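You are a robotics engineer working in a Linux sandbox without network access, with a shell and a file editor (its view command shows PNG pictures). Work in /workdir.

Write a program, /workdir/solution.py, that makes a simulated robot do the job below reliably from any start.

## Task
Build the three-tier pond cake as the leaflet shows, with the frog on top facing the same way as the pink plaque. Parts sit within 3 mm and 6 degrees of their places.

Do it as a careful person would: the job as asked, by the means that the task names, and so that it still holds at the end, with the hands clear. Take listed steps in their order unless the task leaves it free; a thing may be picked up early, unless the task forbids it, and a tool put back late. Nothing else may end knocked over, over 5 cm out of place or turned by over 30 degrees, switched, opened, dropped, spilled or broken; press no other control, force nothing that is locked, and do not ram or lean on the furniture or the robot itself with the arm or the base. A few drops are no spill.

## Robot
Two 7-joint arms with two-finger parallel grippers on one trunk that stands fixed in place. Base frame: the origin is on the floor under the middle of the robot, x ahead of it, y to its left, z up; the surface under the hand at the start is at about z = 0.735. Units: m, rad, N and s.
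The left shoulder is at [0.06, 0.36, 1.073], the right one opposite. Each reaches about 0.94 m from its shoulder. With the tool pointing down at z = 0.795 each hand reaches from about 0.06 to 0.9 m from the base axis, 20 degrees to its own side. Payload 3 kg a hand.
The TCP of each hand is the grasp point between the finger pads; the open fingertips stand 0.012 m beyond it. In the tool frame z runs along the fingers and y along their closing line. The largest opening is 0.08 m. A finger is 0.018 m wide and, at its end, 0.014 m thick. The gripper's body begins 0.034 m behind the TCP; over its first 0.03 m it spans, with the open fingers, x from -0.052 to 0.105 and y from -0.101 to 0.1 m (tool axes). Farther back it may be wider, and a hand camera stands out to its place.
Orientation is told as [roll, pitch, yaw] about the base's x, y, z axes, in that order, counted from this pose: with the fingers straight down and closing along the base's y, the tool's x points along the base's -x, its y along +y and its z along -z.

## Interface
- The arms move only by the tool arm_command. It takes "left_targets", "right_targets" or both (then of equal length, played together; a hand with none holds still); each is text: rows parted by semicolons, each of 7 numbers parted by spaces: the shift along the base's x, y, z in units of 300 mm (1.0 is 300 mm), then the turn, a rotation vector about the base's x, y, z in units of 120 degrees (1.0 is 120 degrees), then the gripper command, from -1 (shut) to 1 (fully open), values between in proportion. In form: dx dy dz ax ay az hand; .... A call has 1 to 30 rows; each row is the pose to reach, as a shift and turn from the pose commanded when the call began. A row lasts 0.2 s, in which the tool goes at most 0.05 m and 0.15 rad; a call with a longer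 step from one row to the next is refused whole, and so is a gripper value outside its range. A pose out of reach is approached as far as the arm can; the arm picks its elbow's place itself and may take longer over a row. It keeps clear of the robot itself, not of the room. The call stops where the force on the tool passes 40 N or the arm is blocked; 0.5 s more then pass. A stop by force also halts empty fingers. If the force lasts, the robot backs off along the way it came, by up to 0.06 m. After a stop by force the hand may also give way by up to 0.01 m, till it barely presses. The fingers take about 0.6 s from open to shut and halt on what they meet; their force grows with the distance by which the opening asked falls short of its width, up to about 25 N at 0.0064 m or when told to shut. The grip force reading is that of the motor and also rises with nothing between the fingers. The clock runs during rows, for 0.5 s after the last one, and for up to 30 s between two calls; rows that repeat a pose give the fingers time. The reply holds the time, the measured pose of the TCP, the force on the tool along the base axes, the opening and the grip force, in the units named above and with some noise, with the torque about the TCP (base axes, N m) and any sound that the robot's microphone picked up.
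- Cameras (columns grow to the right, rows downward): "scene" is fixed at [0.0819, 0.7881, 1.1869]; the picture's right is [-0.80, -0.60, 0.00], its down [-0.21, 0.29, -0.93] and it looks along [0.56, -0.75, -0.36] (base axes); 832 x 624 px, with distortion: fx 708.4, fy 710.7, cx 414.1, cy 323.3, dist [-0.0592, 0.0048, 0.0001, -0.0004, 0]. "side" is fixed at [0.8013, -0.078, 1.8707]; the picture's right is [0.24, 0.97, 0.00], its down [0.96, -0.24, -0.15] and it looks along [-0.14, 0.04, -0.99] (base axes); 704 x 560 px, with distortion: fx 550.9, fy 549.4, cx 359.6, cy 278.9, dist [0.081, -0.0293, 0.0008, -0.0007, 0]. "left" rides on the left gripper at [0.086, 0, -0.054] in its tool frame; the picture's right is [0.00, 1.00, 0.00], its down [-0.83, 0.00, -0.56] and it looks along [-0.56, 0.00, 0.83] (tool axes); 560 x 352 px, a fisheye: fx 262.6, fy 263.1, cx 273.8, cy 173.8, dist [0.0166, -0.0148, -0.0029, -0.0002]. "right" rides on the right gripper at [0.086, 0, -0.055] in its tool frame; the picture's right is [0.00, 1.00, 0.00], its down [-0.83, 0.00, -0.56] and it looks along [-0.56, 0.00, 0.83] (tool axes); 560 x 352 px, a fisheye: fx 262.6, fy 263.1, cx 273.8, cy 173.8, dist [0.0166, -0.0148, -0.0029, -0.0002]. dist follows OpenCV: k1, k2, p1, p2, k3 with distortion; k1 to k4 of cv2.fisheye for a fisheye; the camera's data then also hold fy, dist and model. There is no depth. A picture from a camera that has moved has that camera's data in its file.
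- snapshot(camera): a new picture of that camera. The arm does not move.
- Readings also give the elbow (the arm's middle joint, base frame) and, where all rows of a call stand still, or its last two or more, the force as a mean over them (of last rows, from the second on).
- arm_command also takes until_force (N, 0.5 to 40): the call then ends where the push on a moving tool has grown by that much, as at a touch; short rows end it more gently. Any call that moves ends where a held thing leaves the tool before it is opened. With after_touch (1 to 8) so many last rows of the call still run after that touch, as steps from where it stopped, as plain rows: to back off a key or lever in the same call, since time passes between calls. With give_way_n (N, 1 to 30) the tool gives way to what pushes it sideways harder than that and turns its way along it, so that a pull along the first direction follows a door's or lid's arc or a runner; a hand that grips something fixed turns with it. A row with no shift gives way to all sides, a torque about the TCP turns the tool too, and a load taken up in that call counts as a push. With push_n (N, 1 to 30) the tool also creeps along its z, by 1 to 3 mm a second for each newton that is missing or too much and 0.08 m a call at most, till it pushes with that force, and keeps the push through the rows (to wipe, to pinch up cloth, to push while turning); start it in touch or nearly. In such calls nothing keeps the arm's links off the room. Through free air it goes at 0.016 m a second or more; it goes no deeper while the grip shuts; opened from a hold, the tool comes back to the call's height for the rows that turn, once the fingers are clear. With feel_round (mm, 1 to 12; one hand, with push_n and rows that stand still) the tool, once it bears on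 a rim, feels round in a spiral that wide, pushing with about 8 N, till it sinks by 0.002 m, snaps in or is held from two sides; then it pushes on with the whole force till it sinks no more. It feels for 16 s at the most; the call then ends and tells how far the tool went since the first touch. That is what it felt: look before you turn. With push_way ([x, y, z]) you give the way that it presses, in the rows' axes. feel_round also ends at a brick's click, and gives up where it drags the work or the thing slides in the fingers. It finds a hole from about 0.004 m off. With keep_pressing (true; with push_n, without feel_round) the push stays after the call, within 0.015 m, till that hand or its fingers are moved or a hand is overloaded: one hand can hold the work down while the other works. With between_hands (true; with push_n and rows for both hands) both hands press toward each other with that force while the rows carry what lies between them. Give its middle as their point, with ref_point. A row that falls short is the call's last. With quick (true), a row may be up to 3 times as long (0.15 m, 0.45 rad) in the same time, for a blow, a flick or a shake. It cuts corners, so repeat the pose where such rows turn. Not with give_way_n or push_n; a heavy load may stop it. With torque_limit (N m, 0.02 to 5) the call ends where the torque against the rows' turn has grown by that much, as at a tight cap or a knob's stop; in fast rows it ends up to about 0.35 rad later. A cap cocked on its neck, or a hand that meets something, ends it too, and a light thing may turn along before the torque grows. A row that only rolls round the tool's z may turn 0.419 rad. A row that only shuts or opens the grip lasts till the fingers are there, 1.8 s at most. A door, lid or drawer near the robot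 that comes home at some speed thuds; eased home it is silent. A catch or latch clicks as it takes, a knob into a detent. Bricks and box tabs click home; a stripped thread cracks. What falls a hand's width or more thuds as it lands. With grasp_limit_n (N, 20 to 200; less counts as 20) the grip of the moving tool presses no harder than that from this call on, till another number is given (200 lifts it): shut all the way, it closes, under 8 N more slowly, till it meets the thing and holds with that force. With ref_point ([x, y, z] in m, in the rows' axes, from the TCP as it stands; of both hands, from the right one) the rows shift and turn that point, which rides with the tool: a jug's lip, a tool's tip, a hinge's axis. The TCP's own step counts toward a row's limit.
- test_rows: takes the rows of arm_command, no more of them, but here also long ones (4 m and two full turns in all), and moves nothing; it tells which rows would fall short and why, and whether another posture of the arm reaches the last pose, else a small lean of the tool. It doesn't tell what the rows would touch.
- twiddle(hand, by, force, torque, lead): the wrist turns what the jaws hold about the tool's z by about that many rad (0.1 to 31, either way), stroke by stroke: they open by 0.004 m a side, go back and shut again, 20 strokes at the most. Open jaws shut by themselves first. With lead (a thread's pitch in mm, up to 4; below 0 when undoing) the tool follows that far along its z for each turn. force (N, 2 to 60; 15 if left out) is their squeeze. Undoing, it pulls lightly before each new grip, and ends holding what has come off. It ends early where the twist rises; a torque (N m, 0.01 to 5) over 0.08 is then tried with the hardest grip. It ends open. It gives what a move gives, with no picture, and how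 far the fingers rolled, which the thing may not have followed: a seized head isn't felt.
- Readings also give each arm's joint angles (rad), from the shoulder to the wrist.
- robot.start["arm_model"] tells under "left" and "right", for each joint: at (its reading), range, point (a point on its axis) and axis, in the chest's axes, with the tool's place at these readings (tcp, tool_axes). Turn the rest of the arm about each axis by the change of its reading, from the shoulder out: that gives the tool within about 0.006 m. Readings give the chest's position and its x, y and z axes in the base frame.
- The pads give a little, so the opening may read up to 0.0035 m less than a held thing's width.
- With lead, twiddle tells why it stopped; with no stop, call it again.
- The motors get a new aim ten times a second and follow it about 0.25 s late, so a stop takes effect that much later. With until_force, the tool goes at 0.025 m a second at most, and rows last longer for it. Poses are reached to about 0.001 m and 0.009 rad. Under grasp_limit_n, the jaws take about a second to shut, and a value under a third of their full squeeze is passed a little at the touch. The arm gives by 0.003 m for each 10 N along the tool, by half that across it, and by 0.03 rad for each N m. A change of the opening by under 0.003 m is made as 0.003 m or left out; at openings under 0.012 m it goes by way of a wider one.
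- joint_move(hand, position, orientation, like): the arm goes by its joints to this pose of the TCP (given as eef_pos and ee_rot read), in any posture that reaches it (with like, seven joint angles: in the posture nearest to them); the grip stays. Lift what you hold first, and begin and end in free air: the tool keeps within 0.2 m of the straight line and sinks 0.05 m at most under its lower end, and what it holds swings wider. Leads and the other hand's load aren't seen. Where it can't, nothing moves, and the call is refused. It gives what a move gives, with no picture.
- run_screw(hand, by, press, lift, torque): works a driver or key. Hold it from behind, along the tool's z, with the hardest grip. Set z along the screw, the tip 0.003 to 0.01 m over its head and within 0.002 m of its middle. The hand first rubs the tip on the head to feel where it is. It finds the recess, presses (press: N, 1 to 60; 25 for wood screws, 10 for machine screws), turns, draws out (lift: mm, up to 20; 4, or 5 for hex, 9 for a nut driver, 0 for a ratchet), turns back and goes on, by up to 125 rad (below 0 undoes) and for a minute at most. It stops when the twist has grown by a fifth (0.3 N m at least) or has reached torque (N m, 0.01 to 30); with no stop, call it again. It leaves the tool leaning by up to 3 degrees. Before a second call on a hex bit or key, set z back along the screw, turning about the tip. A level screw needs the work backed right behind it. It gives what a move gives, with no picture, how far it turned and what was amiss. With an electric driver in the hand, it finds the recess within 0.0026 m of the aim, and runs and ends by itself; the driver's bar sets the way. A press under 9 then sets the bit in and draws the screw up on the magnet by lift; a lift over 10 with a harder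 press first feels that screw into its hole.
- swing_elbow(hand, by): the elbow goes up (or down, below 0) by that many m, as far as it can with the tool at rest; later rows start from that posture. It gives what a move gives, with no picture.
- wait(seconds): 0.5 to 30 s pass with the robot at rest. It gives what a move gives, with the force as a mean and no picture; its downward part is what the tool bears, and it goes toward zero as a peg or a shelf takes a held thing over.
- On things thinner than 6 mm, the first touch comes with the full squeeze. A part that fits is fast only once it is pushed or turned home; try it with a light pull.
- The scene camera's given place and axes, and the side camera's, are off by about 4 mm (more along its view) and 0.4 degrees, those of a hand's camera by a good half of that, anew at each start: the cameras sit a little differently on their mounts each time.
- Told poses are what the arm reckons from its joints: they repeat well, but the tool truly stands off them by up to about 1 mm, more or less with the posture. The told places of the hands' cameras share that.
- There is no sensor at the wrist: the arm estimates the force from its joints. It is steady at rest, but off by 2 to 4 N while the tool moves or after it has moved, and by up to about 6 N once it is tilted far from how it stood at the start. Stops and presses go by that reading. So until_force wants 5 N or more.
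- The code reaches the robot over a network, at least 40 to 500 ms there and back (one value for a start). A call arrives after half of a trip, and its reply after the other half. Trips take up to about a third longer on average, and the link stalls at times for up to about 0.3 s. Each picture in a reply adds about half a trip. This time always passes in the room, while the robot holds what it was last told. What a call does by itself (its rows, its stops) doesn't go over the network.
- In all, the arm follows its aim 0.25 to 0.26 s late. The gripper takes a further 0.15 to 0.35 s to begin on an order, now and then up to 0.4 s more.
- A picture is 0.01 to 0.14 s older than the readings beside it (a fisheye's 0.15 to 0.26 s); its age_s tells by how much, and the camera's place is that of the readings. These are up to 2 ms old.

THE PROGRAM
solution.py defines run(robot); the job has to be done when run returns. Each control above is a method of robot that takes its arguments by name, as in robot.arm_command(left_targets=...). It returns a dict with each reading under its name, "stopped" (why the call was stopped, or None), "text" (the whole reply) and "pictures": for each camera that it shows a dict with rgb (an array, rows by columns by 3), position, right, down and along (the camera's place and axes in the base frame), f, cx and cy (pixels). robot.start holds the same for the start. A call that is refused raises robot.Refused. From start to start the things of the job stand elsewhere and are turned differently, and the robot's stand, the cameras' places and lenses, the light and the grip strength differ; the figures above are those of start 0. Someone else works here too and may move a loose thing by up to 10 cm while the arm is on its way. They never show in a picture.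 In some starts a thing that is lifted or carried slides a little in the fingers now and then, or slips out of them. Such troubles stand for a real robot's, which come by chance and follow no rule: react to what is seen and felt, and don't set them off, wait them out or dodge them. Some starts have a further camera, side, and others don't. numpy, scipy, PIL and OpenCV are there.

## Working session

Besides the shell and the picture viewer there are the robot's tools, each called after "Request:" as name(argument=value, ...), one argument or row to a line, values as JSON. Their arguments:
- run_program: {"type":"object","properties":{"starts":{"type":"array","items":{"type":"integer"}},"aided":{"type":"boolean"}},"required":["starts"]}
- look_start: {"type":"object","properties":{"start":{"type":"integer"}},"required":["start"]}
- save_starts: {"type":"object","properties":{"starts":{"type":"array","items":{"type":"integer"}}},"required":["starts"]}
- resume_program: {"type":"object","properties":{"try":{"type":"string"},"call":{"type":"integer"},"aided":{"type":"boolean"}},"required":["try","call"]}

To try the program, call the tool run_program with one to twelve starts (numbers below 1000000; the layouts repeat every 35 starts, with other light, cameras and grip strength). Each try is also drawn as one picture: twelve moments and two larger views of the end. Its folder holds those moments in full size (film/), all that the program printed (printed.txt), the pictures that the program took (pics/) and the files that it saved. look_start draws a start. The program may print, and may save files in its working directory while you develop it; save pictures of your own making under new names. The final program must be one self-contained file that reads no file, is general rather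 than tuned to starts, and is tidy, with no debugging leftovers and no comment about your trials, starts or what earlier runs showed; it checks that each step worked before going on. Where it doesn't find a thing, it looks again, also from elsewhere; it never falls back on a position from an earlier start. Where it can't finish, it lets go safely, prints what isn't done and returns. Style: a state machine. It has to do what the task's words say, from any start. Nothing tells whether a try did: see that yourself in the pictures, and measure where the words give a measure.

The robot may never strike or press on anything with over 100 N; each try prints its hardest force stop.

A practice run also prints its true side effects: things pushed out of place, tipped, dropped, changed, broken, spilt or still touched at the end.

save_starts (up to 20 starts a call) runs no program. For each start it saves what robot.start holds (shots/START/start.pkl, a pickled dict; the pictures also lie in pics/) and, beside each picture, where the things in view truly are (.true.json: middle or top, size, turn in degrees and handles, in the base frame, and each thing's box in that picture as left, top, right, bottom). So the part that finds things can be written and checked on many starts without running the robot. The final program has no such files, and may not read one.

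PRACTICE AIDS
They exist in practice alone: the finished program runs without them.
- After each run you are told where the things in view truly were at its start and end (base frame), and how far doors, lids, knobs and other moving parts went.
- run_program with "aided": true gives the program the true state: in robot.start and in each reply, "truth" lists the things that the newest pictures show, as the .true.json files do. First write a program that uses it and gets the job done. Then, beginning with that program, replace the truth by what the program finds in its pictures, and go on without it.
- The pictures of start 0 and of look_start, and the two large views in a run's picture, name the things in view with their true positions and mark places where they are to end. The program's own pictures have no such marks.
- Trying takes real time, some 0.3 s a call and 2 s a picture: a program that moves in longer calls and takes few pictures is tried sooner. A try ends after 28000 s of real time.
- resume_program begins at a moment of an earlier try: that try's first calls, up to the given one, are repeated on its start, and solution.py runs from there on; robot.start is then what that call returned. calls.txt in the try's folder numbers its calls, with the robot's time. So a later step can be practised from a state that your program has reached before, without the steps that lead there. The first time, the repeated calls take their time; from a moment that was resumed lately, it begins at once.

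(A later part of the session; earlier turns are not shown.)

```bash
cd /workdir && ls && wc -l src/*.py dev/*.py && cat src/a_base.py src/b_view.py src/c_shape.py
```

```text
__pycache__
dev
pics
runs
shots
solution.py
src
start0
    93 src/a_base.py
   122 src/b_view.py
   131 src/c_shape.py
   141 src/d_fit.py
   144 src/e_parts.py
   167 src/f_arm.py
   356 src/g_world.py
   300 src/h_plan.py
   339 src/i_job.py
    67 dev/bench.py
    16 dev/bench2.py
    48 dev/cam.py
    66 dev/collect1.py
    79 dev/common.py
    43 dev/exp_elbow.py
    45 dev/exp_model.py
    38 dev/explore_base.py
    33 dev/fitmodel.py
    20 dev/holes0.py
     9 dev/joints.py
    19 dev/lay.py
    25 dev/layouts.py
    61 dev/m2.py
    39 dev/m_all.py
    32 dev/m_all2.py
    19 dev/m_all3.py
    25 dev/m_cake.py
    24 dev/m_frog.py
    23 dev/m_leaf.py
    22 dev/m_lily.py
    22 dev/m_lily2.py
    44 dev/m_parts.py
    31 dev/m_room.py
    15 dev/m_rush.py
     4 dev/m_rush_model.py
    13 dev/mont.py
    18 dev/prof.py
    44 dev/recorder.py
    16 dev/room0.py
    11 dev/show_parts.py
    20 dev/survey_close.py
     7 dev/survey_only.py
    10 dev/t1.py
    12 dev/t_bal.py
     4 dev/t_c.py
    21 dev/t_cal.py
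    18 dev/t_cal2.py
    32 dev/t_cal3.py
    18 dev/t_dbg.py
    21 dev/t_dbg2.py
    21 dev/t_e.py
    38 dev/t_id.py
    11 dev/t_id2.py
     9 dev/t_id3.py
    15 dev/t_id4.py
    17 dev/t_id5.py
    13 dev/t_id6.py
    12 dev/t_lens.py
    13 dev/t_lens2.py
    67 dev/t_plan.py
    14 dev/t_r.py
    14 dev/t_room.py
    12 dev/t_s.py
    33 dev/t_scan.py
     4 dev/t_v.py
     8 dev/t_why.py
    88 dev/trace.py
  3316 total
"""Builds the three-tier pond cake of the leaflet with two arms and their hand cameras."""
import itertools
from collections import namedtuple
from dataclasses import dataclass, replace
from functools import cached_property

import cv2
import numpy as np
from scipy import ndimage
from scipy.linalg import expm
from scipy.optimize import linear_sum_assignment
from scipy.spatial.transform import Rotation

MM = 0.001
DEG = np.pi / 180
UP = np.array([0.0, 0.0, 1.0])
TABLE_Z = 0.735
HANDS = ("left", "right")


class Trouble(Exception):
    """A step did not work out."""


# ---------------------------------------------------------------- geometry

def unit(v):
    return v / (np.linalg.norm(v, axis=-1, keepdims=True) + 1e-12)


def dot(a, b):
    return (a * b).sum(-1)


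def turn(vector):
    return Rotation.from_rotvec(vector).as_matrix()


def euler(order, *angles):
    """Rotations about the turning axes, in this order, for arrays of angles."""
    angles = np.stack(np.broadcast_arrays(*angles), -1)
    return Rotation.from_euler(order, angles.reshape(-1, len(order))).as_matrix().reshape(angles.shape[:-1] + (3, 3))


def heading(angle):
    """The level unit vector(s) at this angle from the base's x."""
    return np.stack([np.cos(angle), np.sin(angle), np.zeros_like(angle)], -1)


def wrap(angle):
    return (angle + np.pi) % (2 * np.pi) - np.pi


def frame(position=(0, 0, 0), rotation=np.eye(3)):
    """A pose, or an array of them, as 4 x 4 matrices."""
    f = np.zeros(np.broadcast_shapes(np.shape(position)[:-1], rotation.shape[:-2]) + (4, 4))
    f[..., :3, :3], f[..., :3, 3], f[..., 3, 3] = rotation, position, 1
    return f


def standing(x, y, z, yaw=0.0):
    return frame((x, y, z), turn(UP * yaw))


def apply(f, points):
    """The points (n x 3) of a frame, or of each of an array of frames, in the frame's parent."""
    return points @ np.swapaxes(f[..., :3, :3], -1, -2) + f[..., None, :3, 3]


def shifted(f, shift):
    return frame(f[..., :3, 3] + shift, f[..., :3, :3])


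def at_height(f, z):
    return shifted(f, UP * (z - f[2, 3]))


def yaw_of(f):
    return np.arctan2(f[1, 0], f[0, 0])


def gap(a, b):
    """The level distance between two points."""
    return float(np.hypot(a[0] - b[0], a[1] - b[1]))


def grid(*axes):
    return np.stack(np.meshgrid(*axes, indexing="ij"), -1)


def tool_axes(yaw, tilt, roll=0.0):
    """The tool's axes. At yaw 0 the camera is on the robot's side; a positive tilt lowers it."""
    return euler("ZYX", yaw, np.negative(tilt), roll) @ np.diag([-1.0, 1.0, -1.0])


# ---------------------------------------------------------------- pictures

# Hue from, hue to (degrees), least and greatest saturation.
COLOURS = {
    "teal": (155, 200, 0.22, 1.0),
    "white": (0, 360, 0.0, 0.33),
    "yellow": (42, 66, 0.55, 1.0),
    "pink": (310, 360, 0.18, 1.0),
    "green": (75, 150, 0.25, 1.0),
    "brown": (3, 30, 0.45, 1.0),
}
SHARP = 0.6


class View:
    """A picture of an arm's camera, with that camera's pose and lens."""

    def __init__(self, picture, arm):
        self.hand, self.tool, self.opening = arm.hand, arm.tool, arm.opening
        self.pose = arm.tool @ arm.camera
        self.rgb = np.asarray(picture["rgb"], np.uint8)
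        self.focal = np.array([picture["f"], picture["fy"]])
        self.centre = np.array([picture["cx"], picture["cy"]])
        self.bend = np.r_[picture["dist"][3::-1], 1]
        self.grains = {}

    @property
    def eye(self):
        return self.pose[:3, 3]

    def project(self, points):
        c = (points - self.eye) @ self.pose[:3, :3]
        r = np.hypot(c[..., 0], c[..., 1]) + 1e-12
        angle = np.minimum(np.arctan2(r, c[..., 2]), 1.35)
        return c[..., :2] * (angle * np.polyval(self.bend, angle ** 2) / r)[..., None] * self.focal + self.centre

    @staticmethod
    def sample(image, pixels):
        """The image's values at these pixels (any shape of array), 0 outside it."""
        flat = np.asarray(pixels, np.float32).reshape(-1, 2)
        padded = np.zeros((-(-len(flat) // 1024) * 1024 + 1024, 2), np.float32)
        padded[:len(flat)] = flat
        values = cv2.remap(image, padded.reshape(-1, 1024, 2), None, cv2.INTER_LINEAR)
        return values.reshape((-1,) + image.shape[2:])[:len(flat)].reshape(pixels.shape[:-1] + image.shape[2:])

    @cached_property
    def valid(self):
        """1 where the picture shows the room and not the lens's rim or the own hand."""
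        height, width = self.rgb.shape[:2]
        mask = np.zeros((height, width), np.uint8)
        mask[2:-2, 2:-2] = 1
        off = (grid(np.arange(width), np.arange(height)) - self.centre) / self.focal
        mask[np.linalg.norm(off, axis=-1).T > 1.04] = 0
        for corners in hand_outline(self.opening):
            self.fill(mask, apply(self.tool, corners), 0)
        return mask.astype(np.float32)

    def fill(self, mask, points, value):
        cv2.fillConvexPoly(mask, cv2.convexHull(np.round(self.project(points)).astype(np.int32)), value)

    @cached_property
    def tensor(self):
        """The structure tensor of the picture, in units of what counts as a faint edge."""
        image = cv2.GaussianBlur(np.sqrt(self.rgb.astype(np.float32) + 16), (0, 0), 0.6)
        gx, gy = cv2.Scharr(image, -1, 1, 0) / 32, cv2.Scharr(image, -1, 0, 1) / 32
        tensor = np.dstack([dot(gx, gx) - dot(gy, gy), 2 * dot(gx, gy), dot(gx, gx) + dot(gy, gy)])
        lit = (self.valid > 0) & (self.rgb.min(2) < 250)
        return tensor * self.valid[..., None] / (4 * np.percentile(tensor[..., 2][lit], 40) + 0.012)

    @cached_property
    def ridges(self):
        """The crest of each edge as a vector at twice the angle of its normal; all clear edges are equally strong."""
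        doubled, strength = unit(self.tensor[..., :2]), np.sqrt(self.tensor[..., 2])
        across = 1.3 * heading(np.arctan2(doubled[..., 1], doubled[..., 0]) / 2)[..., :2]
        pixels = np.dstack(np.indices(strength.shape, np.float32)[::-1])
        beside = sum(cv2.remap(strength, pixels + side * across, None, cv2.INTER_LINEAR) for side in (1, -1)) / 2
        return 2 * doubled * np.clip((strength - beside) / (0.25 * strength + 0.5), 0, 1)[..., None]

    def grain(self, blur):
        """The ridges, blurred by so many pixels."""
        if blur not in self.grains:
            self.grains[blur] = cv2.GaussianBlur(self.ridges, (0, 0), blur) * np.sqrt(blur / SHARP)
        return self.grains[blur]

    @cached_property
    def busy(self):
        """How strongly edges of several directions meet round each pixel."""
        spread = cv2.GaussianBlur(self.tensor / (self.tensor[..., 2:] + 3), (0, 0), 4)
        return spread[..., 2] - np.hypot(spread[..., 0], spread[..., 1])

    @cached_property
    def colours(self):
        """A mask for each colour, with the picture's commonest pale tint taken for grey."""
        image = cv2.GaussianBlur(self.rgb.astype(np.float32) / 255, (0, 0), 0.7)
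        lit = (image.min(2) > 0.15) & (image.max(2) < 0.96) & (self.valid > 0)
        tints = np.log(image[lit][:, ::2] / image[lit][:, 1:2])
        counts, reds, blues = np.histogram2d(*tints.T, 40, [[-0.2, 0.3], [-0.3, 0.2]])
        red, blue = np.unravel_index(ndimage.gaussian_filter(counts, 1.5).argmax(), counts.shape)
        image /= np.exp([reds[red:red + 2].mean(), 0, blues[blue:blue + 2].mean()])
        hue, saturation, value = cv2.split(cv2.cvtColor(image, cv2.COLOR_RGB2HSV))
        return {name: (hue >= first) & (hue <= last) & (saturation >= least) & (saturation <= most) & (value > 0.06)
                for name, (first, last, least, most) in COLOURS.items()}

    def colour(self, name):
        return self.colours[name] * self.valid

    def shows(self, points):
        return self.sample(self.valid, self.project(points)) > 0.9


def hand_outline(opening):
    """Point sets, in the tool's frame, whose hulls cover the hand in its own camera's picture."""
    half = opening / 2 / MM
    sets = [grid([-22, 23], [y, y + 26], [-34, -50]) for y in range(-104, 104, 26)]
    for side in (1, -1):
        y = side * half
        pad = grid([-10, 11], [y - side, y + side * 16], [13.5, -6]).reshape(-1, 3)
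        root = grid([-13, 13], [y + side * 10, y + side * 28], [-20, -40]).reshape(-1, 3)
        sets += [pad, np.r_[grid([-10, 11], [y + side * 8, y + side * 17], [-4]).reshape(-1, 3), root]]
    return [s.reshape(-1, 3) * MM for s in sets]


# ---------------------------------------------------------------- shapes

# A solid is the unit ball, cylinder or cube under a linear map. Its sizes are given in millimetres.
Solid = namedtuple("Solid", "form map weight")
ROUND = {"egg": (1, 1, 1), "drum": (1, 1, 0), "disc": (1, 1, 0), "block": (0, 0, 0)}
Outline = namedtuple("Outline", "points tangents weights")


def solid(form, middle, half, axes=np.eye(3), weight=1.0):
    return Solid(form, frame(np.multiply(middle, MM), axes * np.multiply(half, MM)), weight)


def drum(radius, low, high, at=(0, 0), weight=1.0):
    return solid("drum", (*at, (low + high) / 2), (radius, radius, (high - low) / 2), weight=weight)


def block(x, y, z, weight=1.0):
    """A block from its ranges along the axes."""
    return solid("block", np.mean([x, y, z], 1), np.ptp([x, y, z], axis=1) / 2, weight=weight)


def disc(radius, height, at=(0, 0), weight=1.0):
    """A round mark on a level face."""
    return solid("disc", (*at, height), (radius, radius, 0.01), weight=weight)


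def ring_of(count, radius, first=0.0):
    return radius * heading(first + np.arange(count) * 2 * np.pi / count)[:, :2]


def circle(count):
    angles = np.arange(count) * 2 * np.pi / count
    return heading(angles), heading(angles + np.pi / 2) * 2 * np.pi / count


def stroke(middle, direction, count):
    steps = (np.arange(count) + 0.5) * 2 / count - 1
    return middle + steps[:, None] * direction, np.tile(direction * 2 / count, (count, 1))


class Shape:
    """A union of solids, and the lines that it shows in a picture."""

    def __init__(self, solids):
        self.solids = solids
        self.maps = np.array([s.map for s in solids])
        self.half = np.linalg.norm(self.maps[:, :3, :3], axis=1)
        self.unmaps = np.linalg.inv(self.maps)
        self.round = np.array([ROUND[s.form] for s in solids])[:, None]
        self.core = np.array([1 - 0.2 * MM / half if s.form != "disc" else np.full(3, 1e-3)
                              for s, half in zip(solids, self.half)])[:, None]
        self.rough_outlines = {}

    def hides(self, eye, points):
        """Which of the points lie behind the shape or in it, seen from the eye."""
        start = apply(self.unmaps, eye[None]) / self.core
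        way = apply(self.unmaps, points) / self.core - start + 1e-9
        a, b, c = (dot(u * self.round, v) for u, v in ((way, way), (start, way), (start, start)))
        a = a + 1e-9
        square = b * b - a * (c - 1)
        root = np.sqrt(np.maximum(square, 0))
        enter = np.maximum((-b - root) / a, ((-np.sign(way) - start) / way).max(-1))
        leave = np.minimum((-b + root) / a, ((np.sign(way) - start) / way).min(-1))
        return ((square > 0) & (enter < np.minimum(leave, 1)) & (leave > 0)).any(0)

    @staticmethod
    def _lines(form, half, eye):
        """Points and tangents on the lines of a unit solid."""
        def count(size):
            return int(np.clip(size / (2.5 * MM), 2, 14 + size / (12 * MM)))

        points, tangents = circle(3 * count(half[0] + half[1]) + 4)
        if form == "egg":
            basis = np.linalg.svd(eye[None])[2][1:] * np.sqrt(max(1 - 1 / (eye @ eye), 0))
            return [(eye / (eye @ eye) + points[:, :2] @ basis, tangents[:, :2] @ basis)]
        if form == "disc":
            return [(points, tangents)]
        if form == "block":
            axes = np.eye(3)
            return [stroke(u * axes[k - 1] + v * axes[k - 2], axes[k], count(2 * half[k]))
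                    for k in range(3) for u in (-1, 1) for v in (-1, 1)]
        toward, spread = np.arctan2(eye[1], eye[0]), np.arccos(1 / max(np.hypot(eye[0], eye[1]), 1))
        return ([(points + end * UP, tangents) for end in (-1, 1)]
                + [stroke(heading(toward + side * spread), UP, count(2 * half[2])) for side in (-1, 1) if spread])

    def outline(self, eye):
        """The lines that an eye at this place in the shape's frame sees."""
        parts = [(apply(s.map, points), tangents @ s.map[:3, :3].T, np.full(len(points), s.weight))
                 for s, half, there in zip(self.solids, self.half, apply(self.unmaps, eye[None])[:, 0]) if s.weight
                 for points, tangents in self._lines(s.form, half, there)]
        points, tangents, weights = (np.concatenate(column) for column in zip(*parts))
        seen = ~self.hides(eye, points)
        return Outline(points[seen], tangents[seen], weights[seen])

    def rough_outline(self, eye):
        """The outline for an eye in about that direction."""
        key = tuple(np.round(unit(eye) * 5).astype(int))
        if key not in self.rough_outlines:
            self.rough_outlines[key] = self.outline(unit(np.array(key, float)) * 0.25)
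        return self.rough_outlines[key]

    def surface(self, spacing):
        """Points that cover the surface."""
        points = []
        for s, half in zip(self.solids, self.half):
            ticks = [np.linspace(-1, 1, int(2 * size / spacing) + 2 + is_round)
                     for size, is_round in zip(half, ROUND[s.form])]
            faces = [grid(*ticks[:k], [-1.0, 1.0], *ticks[k + 1:]).reshape(-1, 3) for k in range(3)]
            cube, is_round = np.unique(np.concatenate(faces), axis=0), np.array(ROUND[s.form], bool)
            if is_round.any():
                cube[:, is_round] = unit(cube[:, is_round]) * abs(cube[:, is_round]).max(1, keepdims=True)
            points.append(apply(s.map, cube))
        return np.concatenate(points)

    @cached_property
    def skin(self):
        return self.surface(2 * MM)

    @cached_property
    def hull(self):
        """Fewer points on the surface."""
        points = self.surface(6 * MM)
        return points[np.unique(np.round(points / (5 * MM)), axis=0, return_index=True)[1]]

    @cached_property
    def ball(self):
        """The middle and the radius of a ball round the shape."""
        middle = (self.hull.min(0) + self.hull.max(0)) / 2
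        return middle, np.linalg.norm(self.hull - middle, axis=1).max() + 3 * MM
```

```bash
cd /workdir && cat src/d_fit.py src/e_parts.py
```

```text
# ---------------------------------------------------------------- fitting shapes to pictures

def slide(direction, spread):
    """A freedom of a fit: a shift of about this spread."""
    freedom = np.zeros((4, 4))
    freedom[:3, 3] = np.multiply(direction, spread)
    return freedom


def pivot(axis, point, spread):
    """A freedom of a fit: a turn of about this spread."""
    freedom = np.zeros((4, 4))
    freedom[:3, :3] = np.cross(np.eye(3), np.multiply(axis, spread))
    freedom[:3, 3] = -freedom[:3, :3] @ point
    return freedom


def slides(spreads, axes=np.eye(3)):
    return [slide(axis, spread) for axis, spread in zip(axes.T, spreads)]


def pivots(spreads, point, axes=np.eye(3)):
    return [pivot(axis, point, spread) for axis, spread in zip(axes.T, spreads)]


def motion(freedoms, amounts):
    return expm(np.tensordot(amounts, freedoms, 1))


class Trace:
    """The lines of a shape at a pose as they lie in one view. From close by, all margins in pixels are wider."""

    def __init__(self, view, shape, pose, cover=(), rough=False):
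        eye = (view.eye - pose[:3, 3]) @ pose[:3, :3]
        outline = shape.rough_outline(eye) if rough else shape.outline(eye)
        self.view, self.points = view, apply(pose, outline.points)
        self.pixels = view.project(self.points)
        self.zoom = np.clip(round(0.33 / np.linalg.norm(eye - shape.ball[0])) / 2, 1, 3)
        tangents = (view.project(self.points + 0.1 * outline.tangents @ pose[:3, :3].T) - self.pixels) * 10
        self.normals = unit(tangents[:, ::-1] * (1, -1))
        self.whole = np.linalg.norm(tangents, axis=1) * outline.weights
        self.lengths = self.whole * (view.sample(view.valid, self.pixels) > 0.9)
        for other in cover:
            self.lengths = self.lengths * ~other.hides(view.eye, self.points)
        self.doubled = np.c_[self.normals[:, 0] ** 2 - self.normals[:, 1] ** 2, 2 * self.normals.prod(1)]

    def moves(self, shifts):
        """The pixels by which each point moves with each of these shifts of the shape."""
        rates = (self.view.project(self.points + np.eye(3)[:, None] * MM) - self.pixels) / MM
        return (shifts.astype(np.float32) @ rates.reshape(3, -1).astype(np.float32)).reshape(len(shifts), -1, 2)

    def agreement(self, blur, shifts=np.zeros((1, 3))):
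        """The length of line that the picture bears out, for each of these shifts."""
        found = self.view.sample(self.view.grain(blur * self.zoom), self.pixels.astype(np.float32) + self.moves(shifts))
        return found.reshape(len(shifts), -1) @ (self.doubled * self.lengths[:, None]).ravel().astype(np.float32)

    def misses(self, reach):
        """How far across each line the picture's nearest edge lies, and how much that counts."""
        reach = reach * self.zoom
        steps = np.arange(-2.5 * reach - 0.5, 2.5 * reach + 1, 0.5)
        across = self.pixels[:, None] + steps[:, None] * self.normals[:, None]
        strength = np.sqrt(np.maximum(dot(self.view.sample(self.view.tensor, across)[..., :2], self.doubled[:, None]), 0))
        before, here, after = strength[:, :-2], strength[:, 1:-1], strength[:, 2:]
        miss = steps[1:-1] + 0.25 * (before - after) / np.minimum(before + after - 2 * here, -1e-9)
        trust = ((here >= before) & (here > after)) * here ** 2 / (here ** 2 + 1) * np.exp(-0.5 * (miss / reach) ** 2)
        best = np.arange(len(trust)), trust.argmax(1)
        return np.clip(miss[best], steps[0], steps[-1]), trust[best] * self.lengths / (3 * self.zoom ** 2)

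    def rates(self, freedoms):
        """How many pixels each line moves across itself with each freedom."""
        moved = self.view.project(self.points + 0.01 * apply(np.array(freedoms), self.points))
        return dot(moved - self.pixels, self.normals).T * 100


def solve(rows, amounts):
    """The next amounts of a fit's freedoms, from (rates, misses, weights) of its traces."""
    rates, misses, weights = (np.concatenate(column) for column in zip(*rows))
    normal = rates.T @ (rates * weights[:, None]) + np.eye(len(amounts))
    return amounts + np.linalg.solve(normal, rates.T @ (weights * misses) - amounts)


def refine(views, shape, pose, freedoms, cover=(), reaches=(2.5, 2, 1.5, 1.2, 1)):
    """The pose near the given one at which the shape's lines lie best on the pictures' edges."""
    amounts = np.zeros(len(freedoms))
    for reach in reaches:
        traces = [Trace(view, shape, motion(freedoms, amounts) @ pose, cover) for view in views]
        amounts = solve([(t.rates(freedoms), *t.misses(reach)) for t in traces], amounts)
    return motion(freedoms, amounts) @ pose


Match = namedtuple("Match", "pose quality shown")


def judge(views, shape, pose, cover=(), blur=SHARP):
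    """The share of the shape's lines that the pictures bear out, in their worst direction, and the share in sight."""
    traces = [Trace(view, shape, pose, cover) for view in views]
    borne = np.concatenate([dot(t.view.sample(t.view.grain(blur * t.zoom), t.pixels), t.doubled) for t in traces])
    directions = heading(np.arange(8) * np.pi / 8)[:, :2]
    weights = np.concatenate([t.lengths[:, None] * (t.normals @ directions.T) ** 2 for t in traces])
    return Match(pose, (borne @ weights / (weights.sum(0) + 1)).min(),
                 max(t.lengths.sum() / (t.whole.sum() + 1e-6) for t in traces))


def search(views, shape, poses, shifts, blur, rough=True):
    """Each pose moved by its best shift, with how well it fits there; the best come first."""
    found = []
    for pose in poses:
        traces = [Trace(view, shape, pose, rough=rough) for view in views]
        total = sum(t.agreement(blur, shifts) for t in traces) / (sum(t.lengths.sum() for t in traces) + 1e-6)
        found.append((total.max(), shifted(pose, shifts[total.argmax()])))
    return sorted(found, key=lambda item: -item[0])


def square(half, step, axes=np.eye(3)[:2]):
    ticks = np.arange(-round(half / step), round(half / step) + 1) * step
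    return grid(ticks, ticks).reshape(-1, 2) @ axes


def calibrate(views, shape, pose):
    """Finds how each hand's camera sits on its mount, with the pose of a shape that both cameras see."""
    loose = slides([0.005] * 2) + [pivot(UP, pose[:3, 3], 2 * DEG)]
    play = slides([0.002, 0.002, 0.003]) + pivots([0.3 * DEG] * 3, np.zeros(3))
    amounts, nearby, told = np.zeros(15), square(0.01, 0.001), [view.pose for view in views]
    for reach in (None, None, 2, 1.5, 1.2, 1, 0):
        mounts = {hand: motion(play, amounts[first:first + 6]) for hand, first in zip(HANDS, (3, 9))}
        found, rows = motion(loose, amounts[:3]) @ pose, []
        for view, camera in zip(views, told):
            view.pose = camera @ mounts[view.hand]
            trace = Trace(view, shape, found)
            rates = np.zeros((len(trace.points), 15))
            columns = np.r_[0:3, np.arange(6) + 3 + 6 * HANDS.index(view.hand)]
            rates[:, columns] = trace.rates(loose + [-view.pose @ f @ np.linalg.inv(view.pose) for f in play])
            if reach:
                rows.append((rates, *trace.misses(reach)))
            else:
                best = trace.agreement(1.2, nearby).argmax()
                rows.append((rates, dot(trace.moves(nearby[[best]])[0], trace.normals), trace.lengths / 30))
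        amounts = solve(rows, amounts)
    return found, mounts


# ---------------------------------------------------------------- the parts (in millimetres, z from the foot, x to the front)

def sleeves(places, height, outer, inner):
    return [mark for at in places for mark in (disc(outer, height, at), disc(inner, height - 1, at, 0.5))]


def egg_pair(x, y, z, half):
    return [solid("egg", (x, side * y, z), half) for side in (1, -1)]


def lily_shape(scale):
    petals = [solid("egg", (*(radius * scale * heading(angle))[:2], height - 3 * (1 - scale)),
                    (8.8 * scale, 3.4 * scale, 1.1), euler("ZY", angle, -rise * DEG))
              for count, first, radius, height, rise in ((10, 0, 11.4, 26.3, 32), (8, 0, 8.2, 28.8, 54), (6, 17, 4.6, 29.4, 73))
              for angle in (first + np.arange(count) * 360 / count) * DEG]
    return Shape([drum(2.25, 0, 15), drum(12.7 * scale, 15, 22, weight=0.7),
                  solid("egg", (0, 0, 29.4), np.array([3.3, 3.3, 2.3]) * scale)] + petals)


def outer_holes(*angles):
    return 88 * heading(np.array(angles) * DEG)[:, :2]


PILLAR_HOLES = ring_of(4, 42.5, 45 * DEG)
TIER_HOLES = ring_of(4, 42)
RACK_HOLES = grid([-64, 0, 64], [-96, -32, 32, 96]).reshape(-1, 2)
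PILLAR_RACK_HOLES = grid([-105], [480, 536, 592, 648]).reshape(-1, 2)
RACK_HEIGHT = 21
LEAFLET_LEAN = euler("Y", 30 * DEG)


@dataclass(eq=False)
class Kind:
    """A kind of thing. The lengths are in metres."""
    name: str
    shape: Shape
    least: float             # the quality of a fit from which it counts as seen
    colour: str = ""
    width: float = 0.0       # of its body, where it is gripped
    body: tuple = (0, 0)     # from where to where along its axis it is that wide
    grip: float = 0.0        # the TCP's place on its axis
    pin: float = 0.0         # how far it sinks into its seat
    repeat: float = 0.0      # the turn about its axis after which it looks the same; 0 where it is round
    keyed: bool = False      # whether its turn matters at its seat
    topples: bool = True
    sight: float = 0.36      # the distance up to which a picture tells how it lies
    fringe: float = 0.0      # how far soft tips stand out from its body


CAKE = Kind("large cake", Shape(
    [drum(126, 0, 8, weight=0.3), drum(108.9, 8, 69.6, weight=0.3), drum(104, 8, 70.5, weight=0)]
    + sleeves(PILLAR_HOLES, 71.7, 8.1, 4.8)
    + sleeves(outer_holes(0, 50, -50, 100, -100, 148, -148, 180), 71.7, 5.6, 2.4)), 0.25, "teal")
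RACKS = Kind("racks", Shape(
    [block((-86, 86), (-118, 118), (0, 20)), block((-123, -87), (459, 669), (0, 20))]
    + [block((x - 11, x + 11), (y - 11, y + 11), (0, 2), 0.2) for x, y in ((-97, 0), (97, 0), (-134, 564), (-76, 564))]
    + [disc(3.1, 20.1, at) for at in RACK_HOLES] + [disc(5.2, 20.1, at) for at in PILLAR_RACK_HOLES]), 0.3)
LEAFLET = Kind("leaflet", Shape(
    [solid("block", LEAFLET_LEAN @ (0, 0, 149) + (0, 0, 2.8), (0.3, 210, 149), LEAFLET_LEAN)]), 0.4)

PILLAR = Kind("pillar", Shape(
    [drum(4.5, 0, 15), drum(10.3, 15, 17.5, weight=0.6), drum(9.2, 17.5, 57, weight=0.6), drum(10, 57, 58.5, weight=0),
     disc(10.3, 57, weight=0.5), disc(10.3, 60), disc(5.6, 60, weight=0.4), disc(4.2, 58.7)]),
    0.5, "white", 0.020, (0.015, 0.061), 0.045, 0.015)
BULRUSH = Kind("bulrush", Shape(
    [drum(2.2, 0, 15, weight=0.5), drum(6, 15, 15.6), drum(2, 15.6, 45.5), drum(6.3, 45.5, 72.4),
     drum(2.9, 41.6, 76.4, weight=0.5)]),
    0.5, "brown", 0.013, (0.042, 0.076), 0.061, 0.015)
PINK_LILY = Kind("pink lily", lily_shape(1), 0.36, "pink", 0.027, (0.015, 0.039), 0.032, 0.015, 180 * DEG,
                 sight=0.21, fringe=0.0055)
YELLOW_LILY = replace(PINK_LILY, name="yellow lily", colour="yellow")
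WHITE_LILY = Kind("white lily", lily_shape(0.81), 0.24, "white", 0.022, (0.015, 0.037), 0.032, 0.015, 180 * DEG,
                  sight=0.19, fringe=0.0043)
MIDDLE_TIER = Kind("middle tier", Shape(
    [drum(65.7, 10, 14.6, weight=0.3), drum(58.3, 14.6, 56, weight=0.5), drum(11.1, 56, 90), drum(4.7, 90, 103.6)]
    + [drum(4.2, 0, 10, at, 0) for at in PILLAR_HOLES] + sleeves(TIER_HOLES, 57.4, 5.4, 2.4)),
    0.4, "white", 0.022, (0.057, 0.090), 0.080, 0.010, 90 * DEG, keyed=True, topples=False)
SMALL_TIER = Kind("small tier", Shape([drum(27.5, 0, 3, weight=0.15), drum(26, 3, 34.3), drum(3.7, 34.3, 50)]),
                  0.42, "pink", 0.055, (0, 0.036), 0.025, 0.015)
LILY_PAD = Kind("lily pad", Shape(
    [drum(24, 0, 2.5, weight=0), disc(25.2, 0, weight=0.5), disc(26, 14, weight=0.7), disc(24.1, 15, weight=0.7),
     disc(23.9, 3, weight=0.5), disc(4.6, 3.2)]),
    0.55, "green", 0.053, (0, 0.015), 0.015, 0.015)
FROG = Kind("frog", Shape(
    [solid("egg", (-0.3, 0, 9.8), (13.1, 13.8, 12.2)), solid("egg", (3.6, 0, 25.3), (11.6, 13.3, 7.6)),
     solid("egg", (11.3, 0, 10), (1.4, 8.4, 8.3))]
    + egg_pair(-1.5, 13.3, 5.8, (9.4, 4.6, 6.8)) + egg_pair(13.3, 11, 0.9, (4.4, 3.3, 2.8))
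    + egg_pair(4.4, 7.4, 33.4, [4.7] * 3) + egg_pair(6.2, 7.4, 34, [3.9] * 3) + egg_pair(9, 7.4, 34.3, [1.7] * 3)),
    0.36, "green", 0.031, (0, 0.038), 0.030, 0.012, 360 * DEG, keyed=True)
PARTS = (MIDDLE_TIER, SMALL_TIER, LILY_PAD, FROG, BULRUSH, PINK_LILY, YELLOW_LILY, PILLAR, WHITE_LILY)

# The leaflet: the step, the part, what it is set on, its places on the cake and the height of its foot.
STEPS = (
    (2, PILLAR, CAKE, PILLAR_HOLES, 56),
    (3, BULRUSH, CAKE, outer_holes(148, 180, -148), 56),
    (4, PINK_LILY, CAKE, outer_holes(0, 100, -100), 56),
    (4, YELLOW_LILY, CAKE, outer_holes(50, -50), 56),
    (5, MIDDLE_TIER, CAKE, [(0, 0)], 107),
    (6, WHITE_LILY, MIDDLE_TIER, TIER_HOLES, 147),
    (7, SMALL_TIER, MIDDLE_TIER, [(0, 0)], 197),
    (8, LILY_PAD, SMALL_TIER, [(0, 0)], 233),
    (9, FROG, LILY_PAD, [(0, 0)], 236),
)


@dataclass(eq=False)
class Thing:
    kind: Kind
    pose: np.ndarray

    @property
    def middle(self):
        """The middle of its body."""
        return self.pose[:3, 3] + self.pose[:3, 2] * np.mean(self.kind.body)

    @property
    def upright(self):
        return self.pose[2, 2] > 0.7

    @property
    def lying(self):
        return abs(self.pose[2, 2]) <= 0.7

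    def hides(self, eye, points):
        """Which of the points lie behind it, seen from the eye."""
        local = apply(np.linalg.inv(self.pose), np.vstack([eye, points]))
        eye, points = local[0], local[1:]
        middle, radius = self.kind.shape.ball
        hidden = np.linalg.norm(np.cross(unit(points - eye), middle - eye), axis=1) < radius
        if hidden.any():
            hidden[hidden] = self.kind.shape.hides(eye, points[hidden])
        return hidden


@dataclass(eq=False)
class Seat:
    """A place on the cake, and the part that has been seen to sit there."""
    step: int
    kind: Kind
    carrier: Kind
    place: np.ndarray
    part: Thing = None
```

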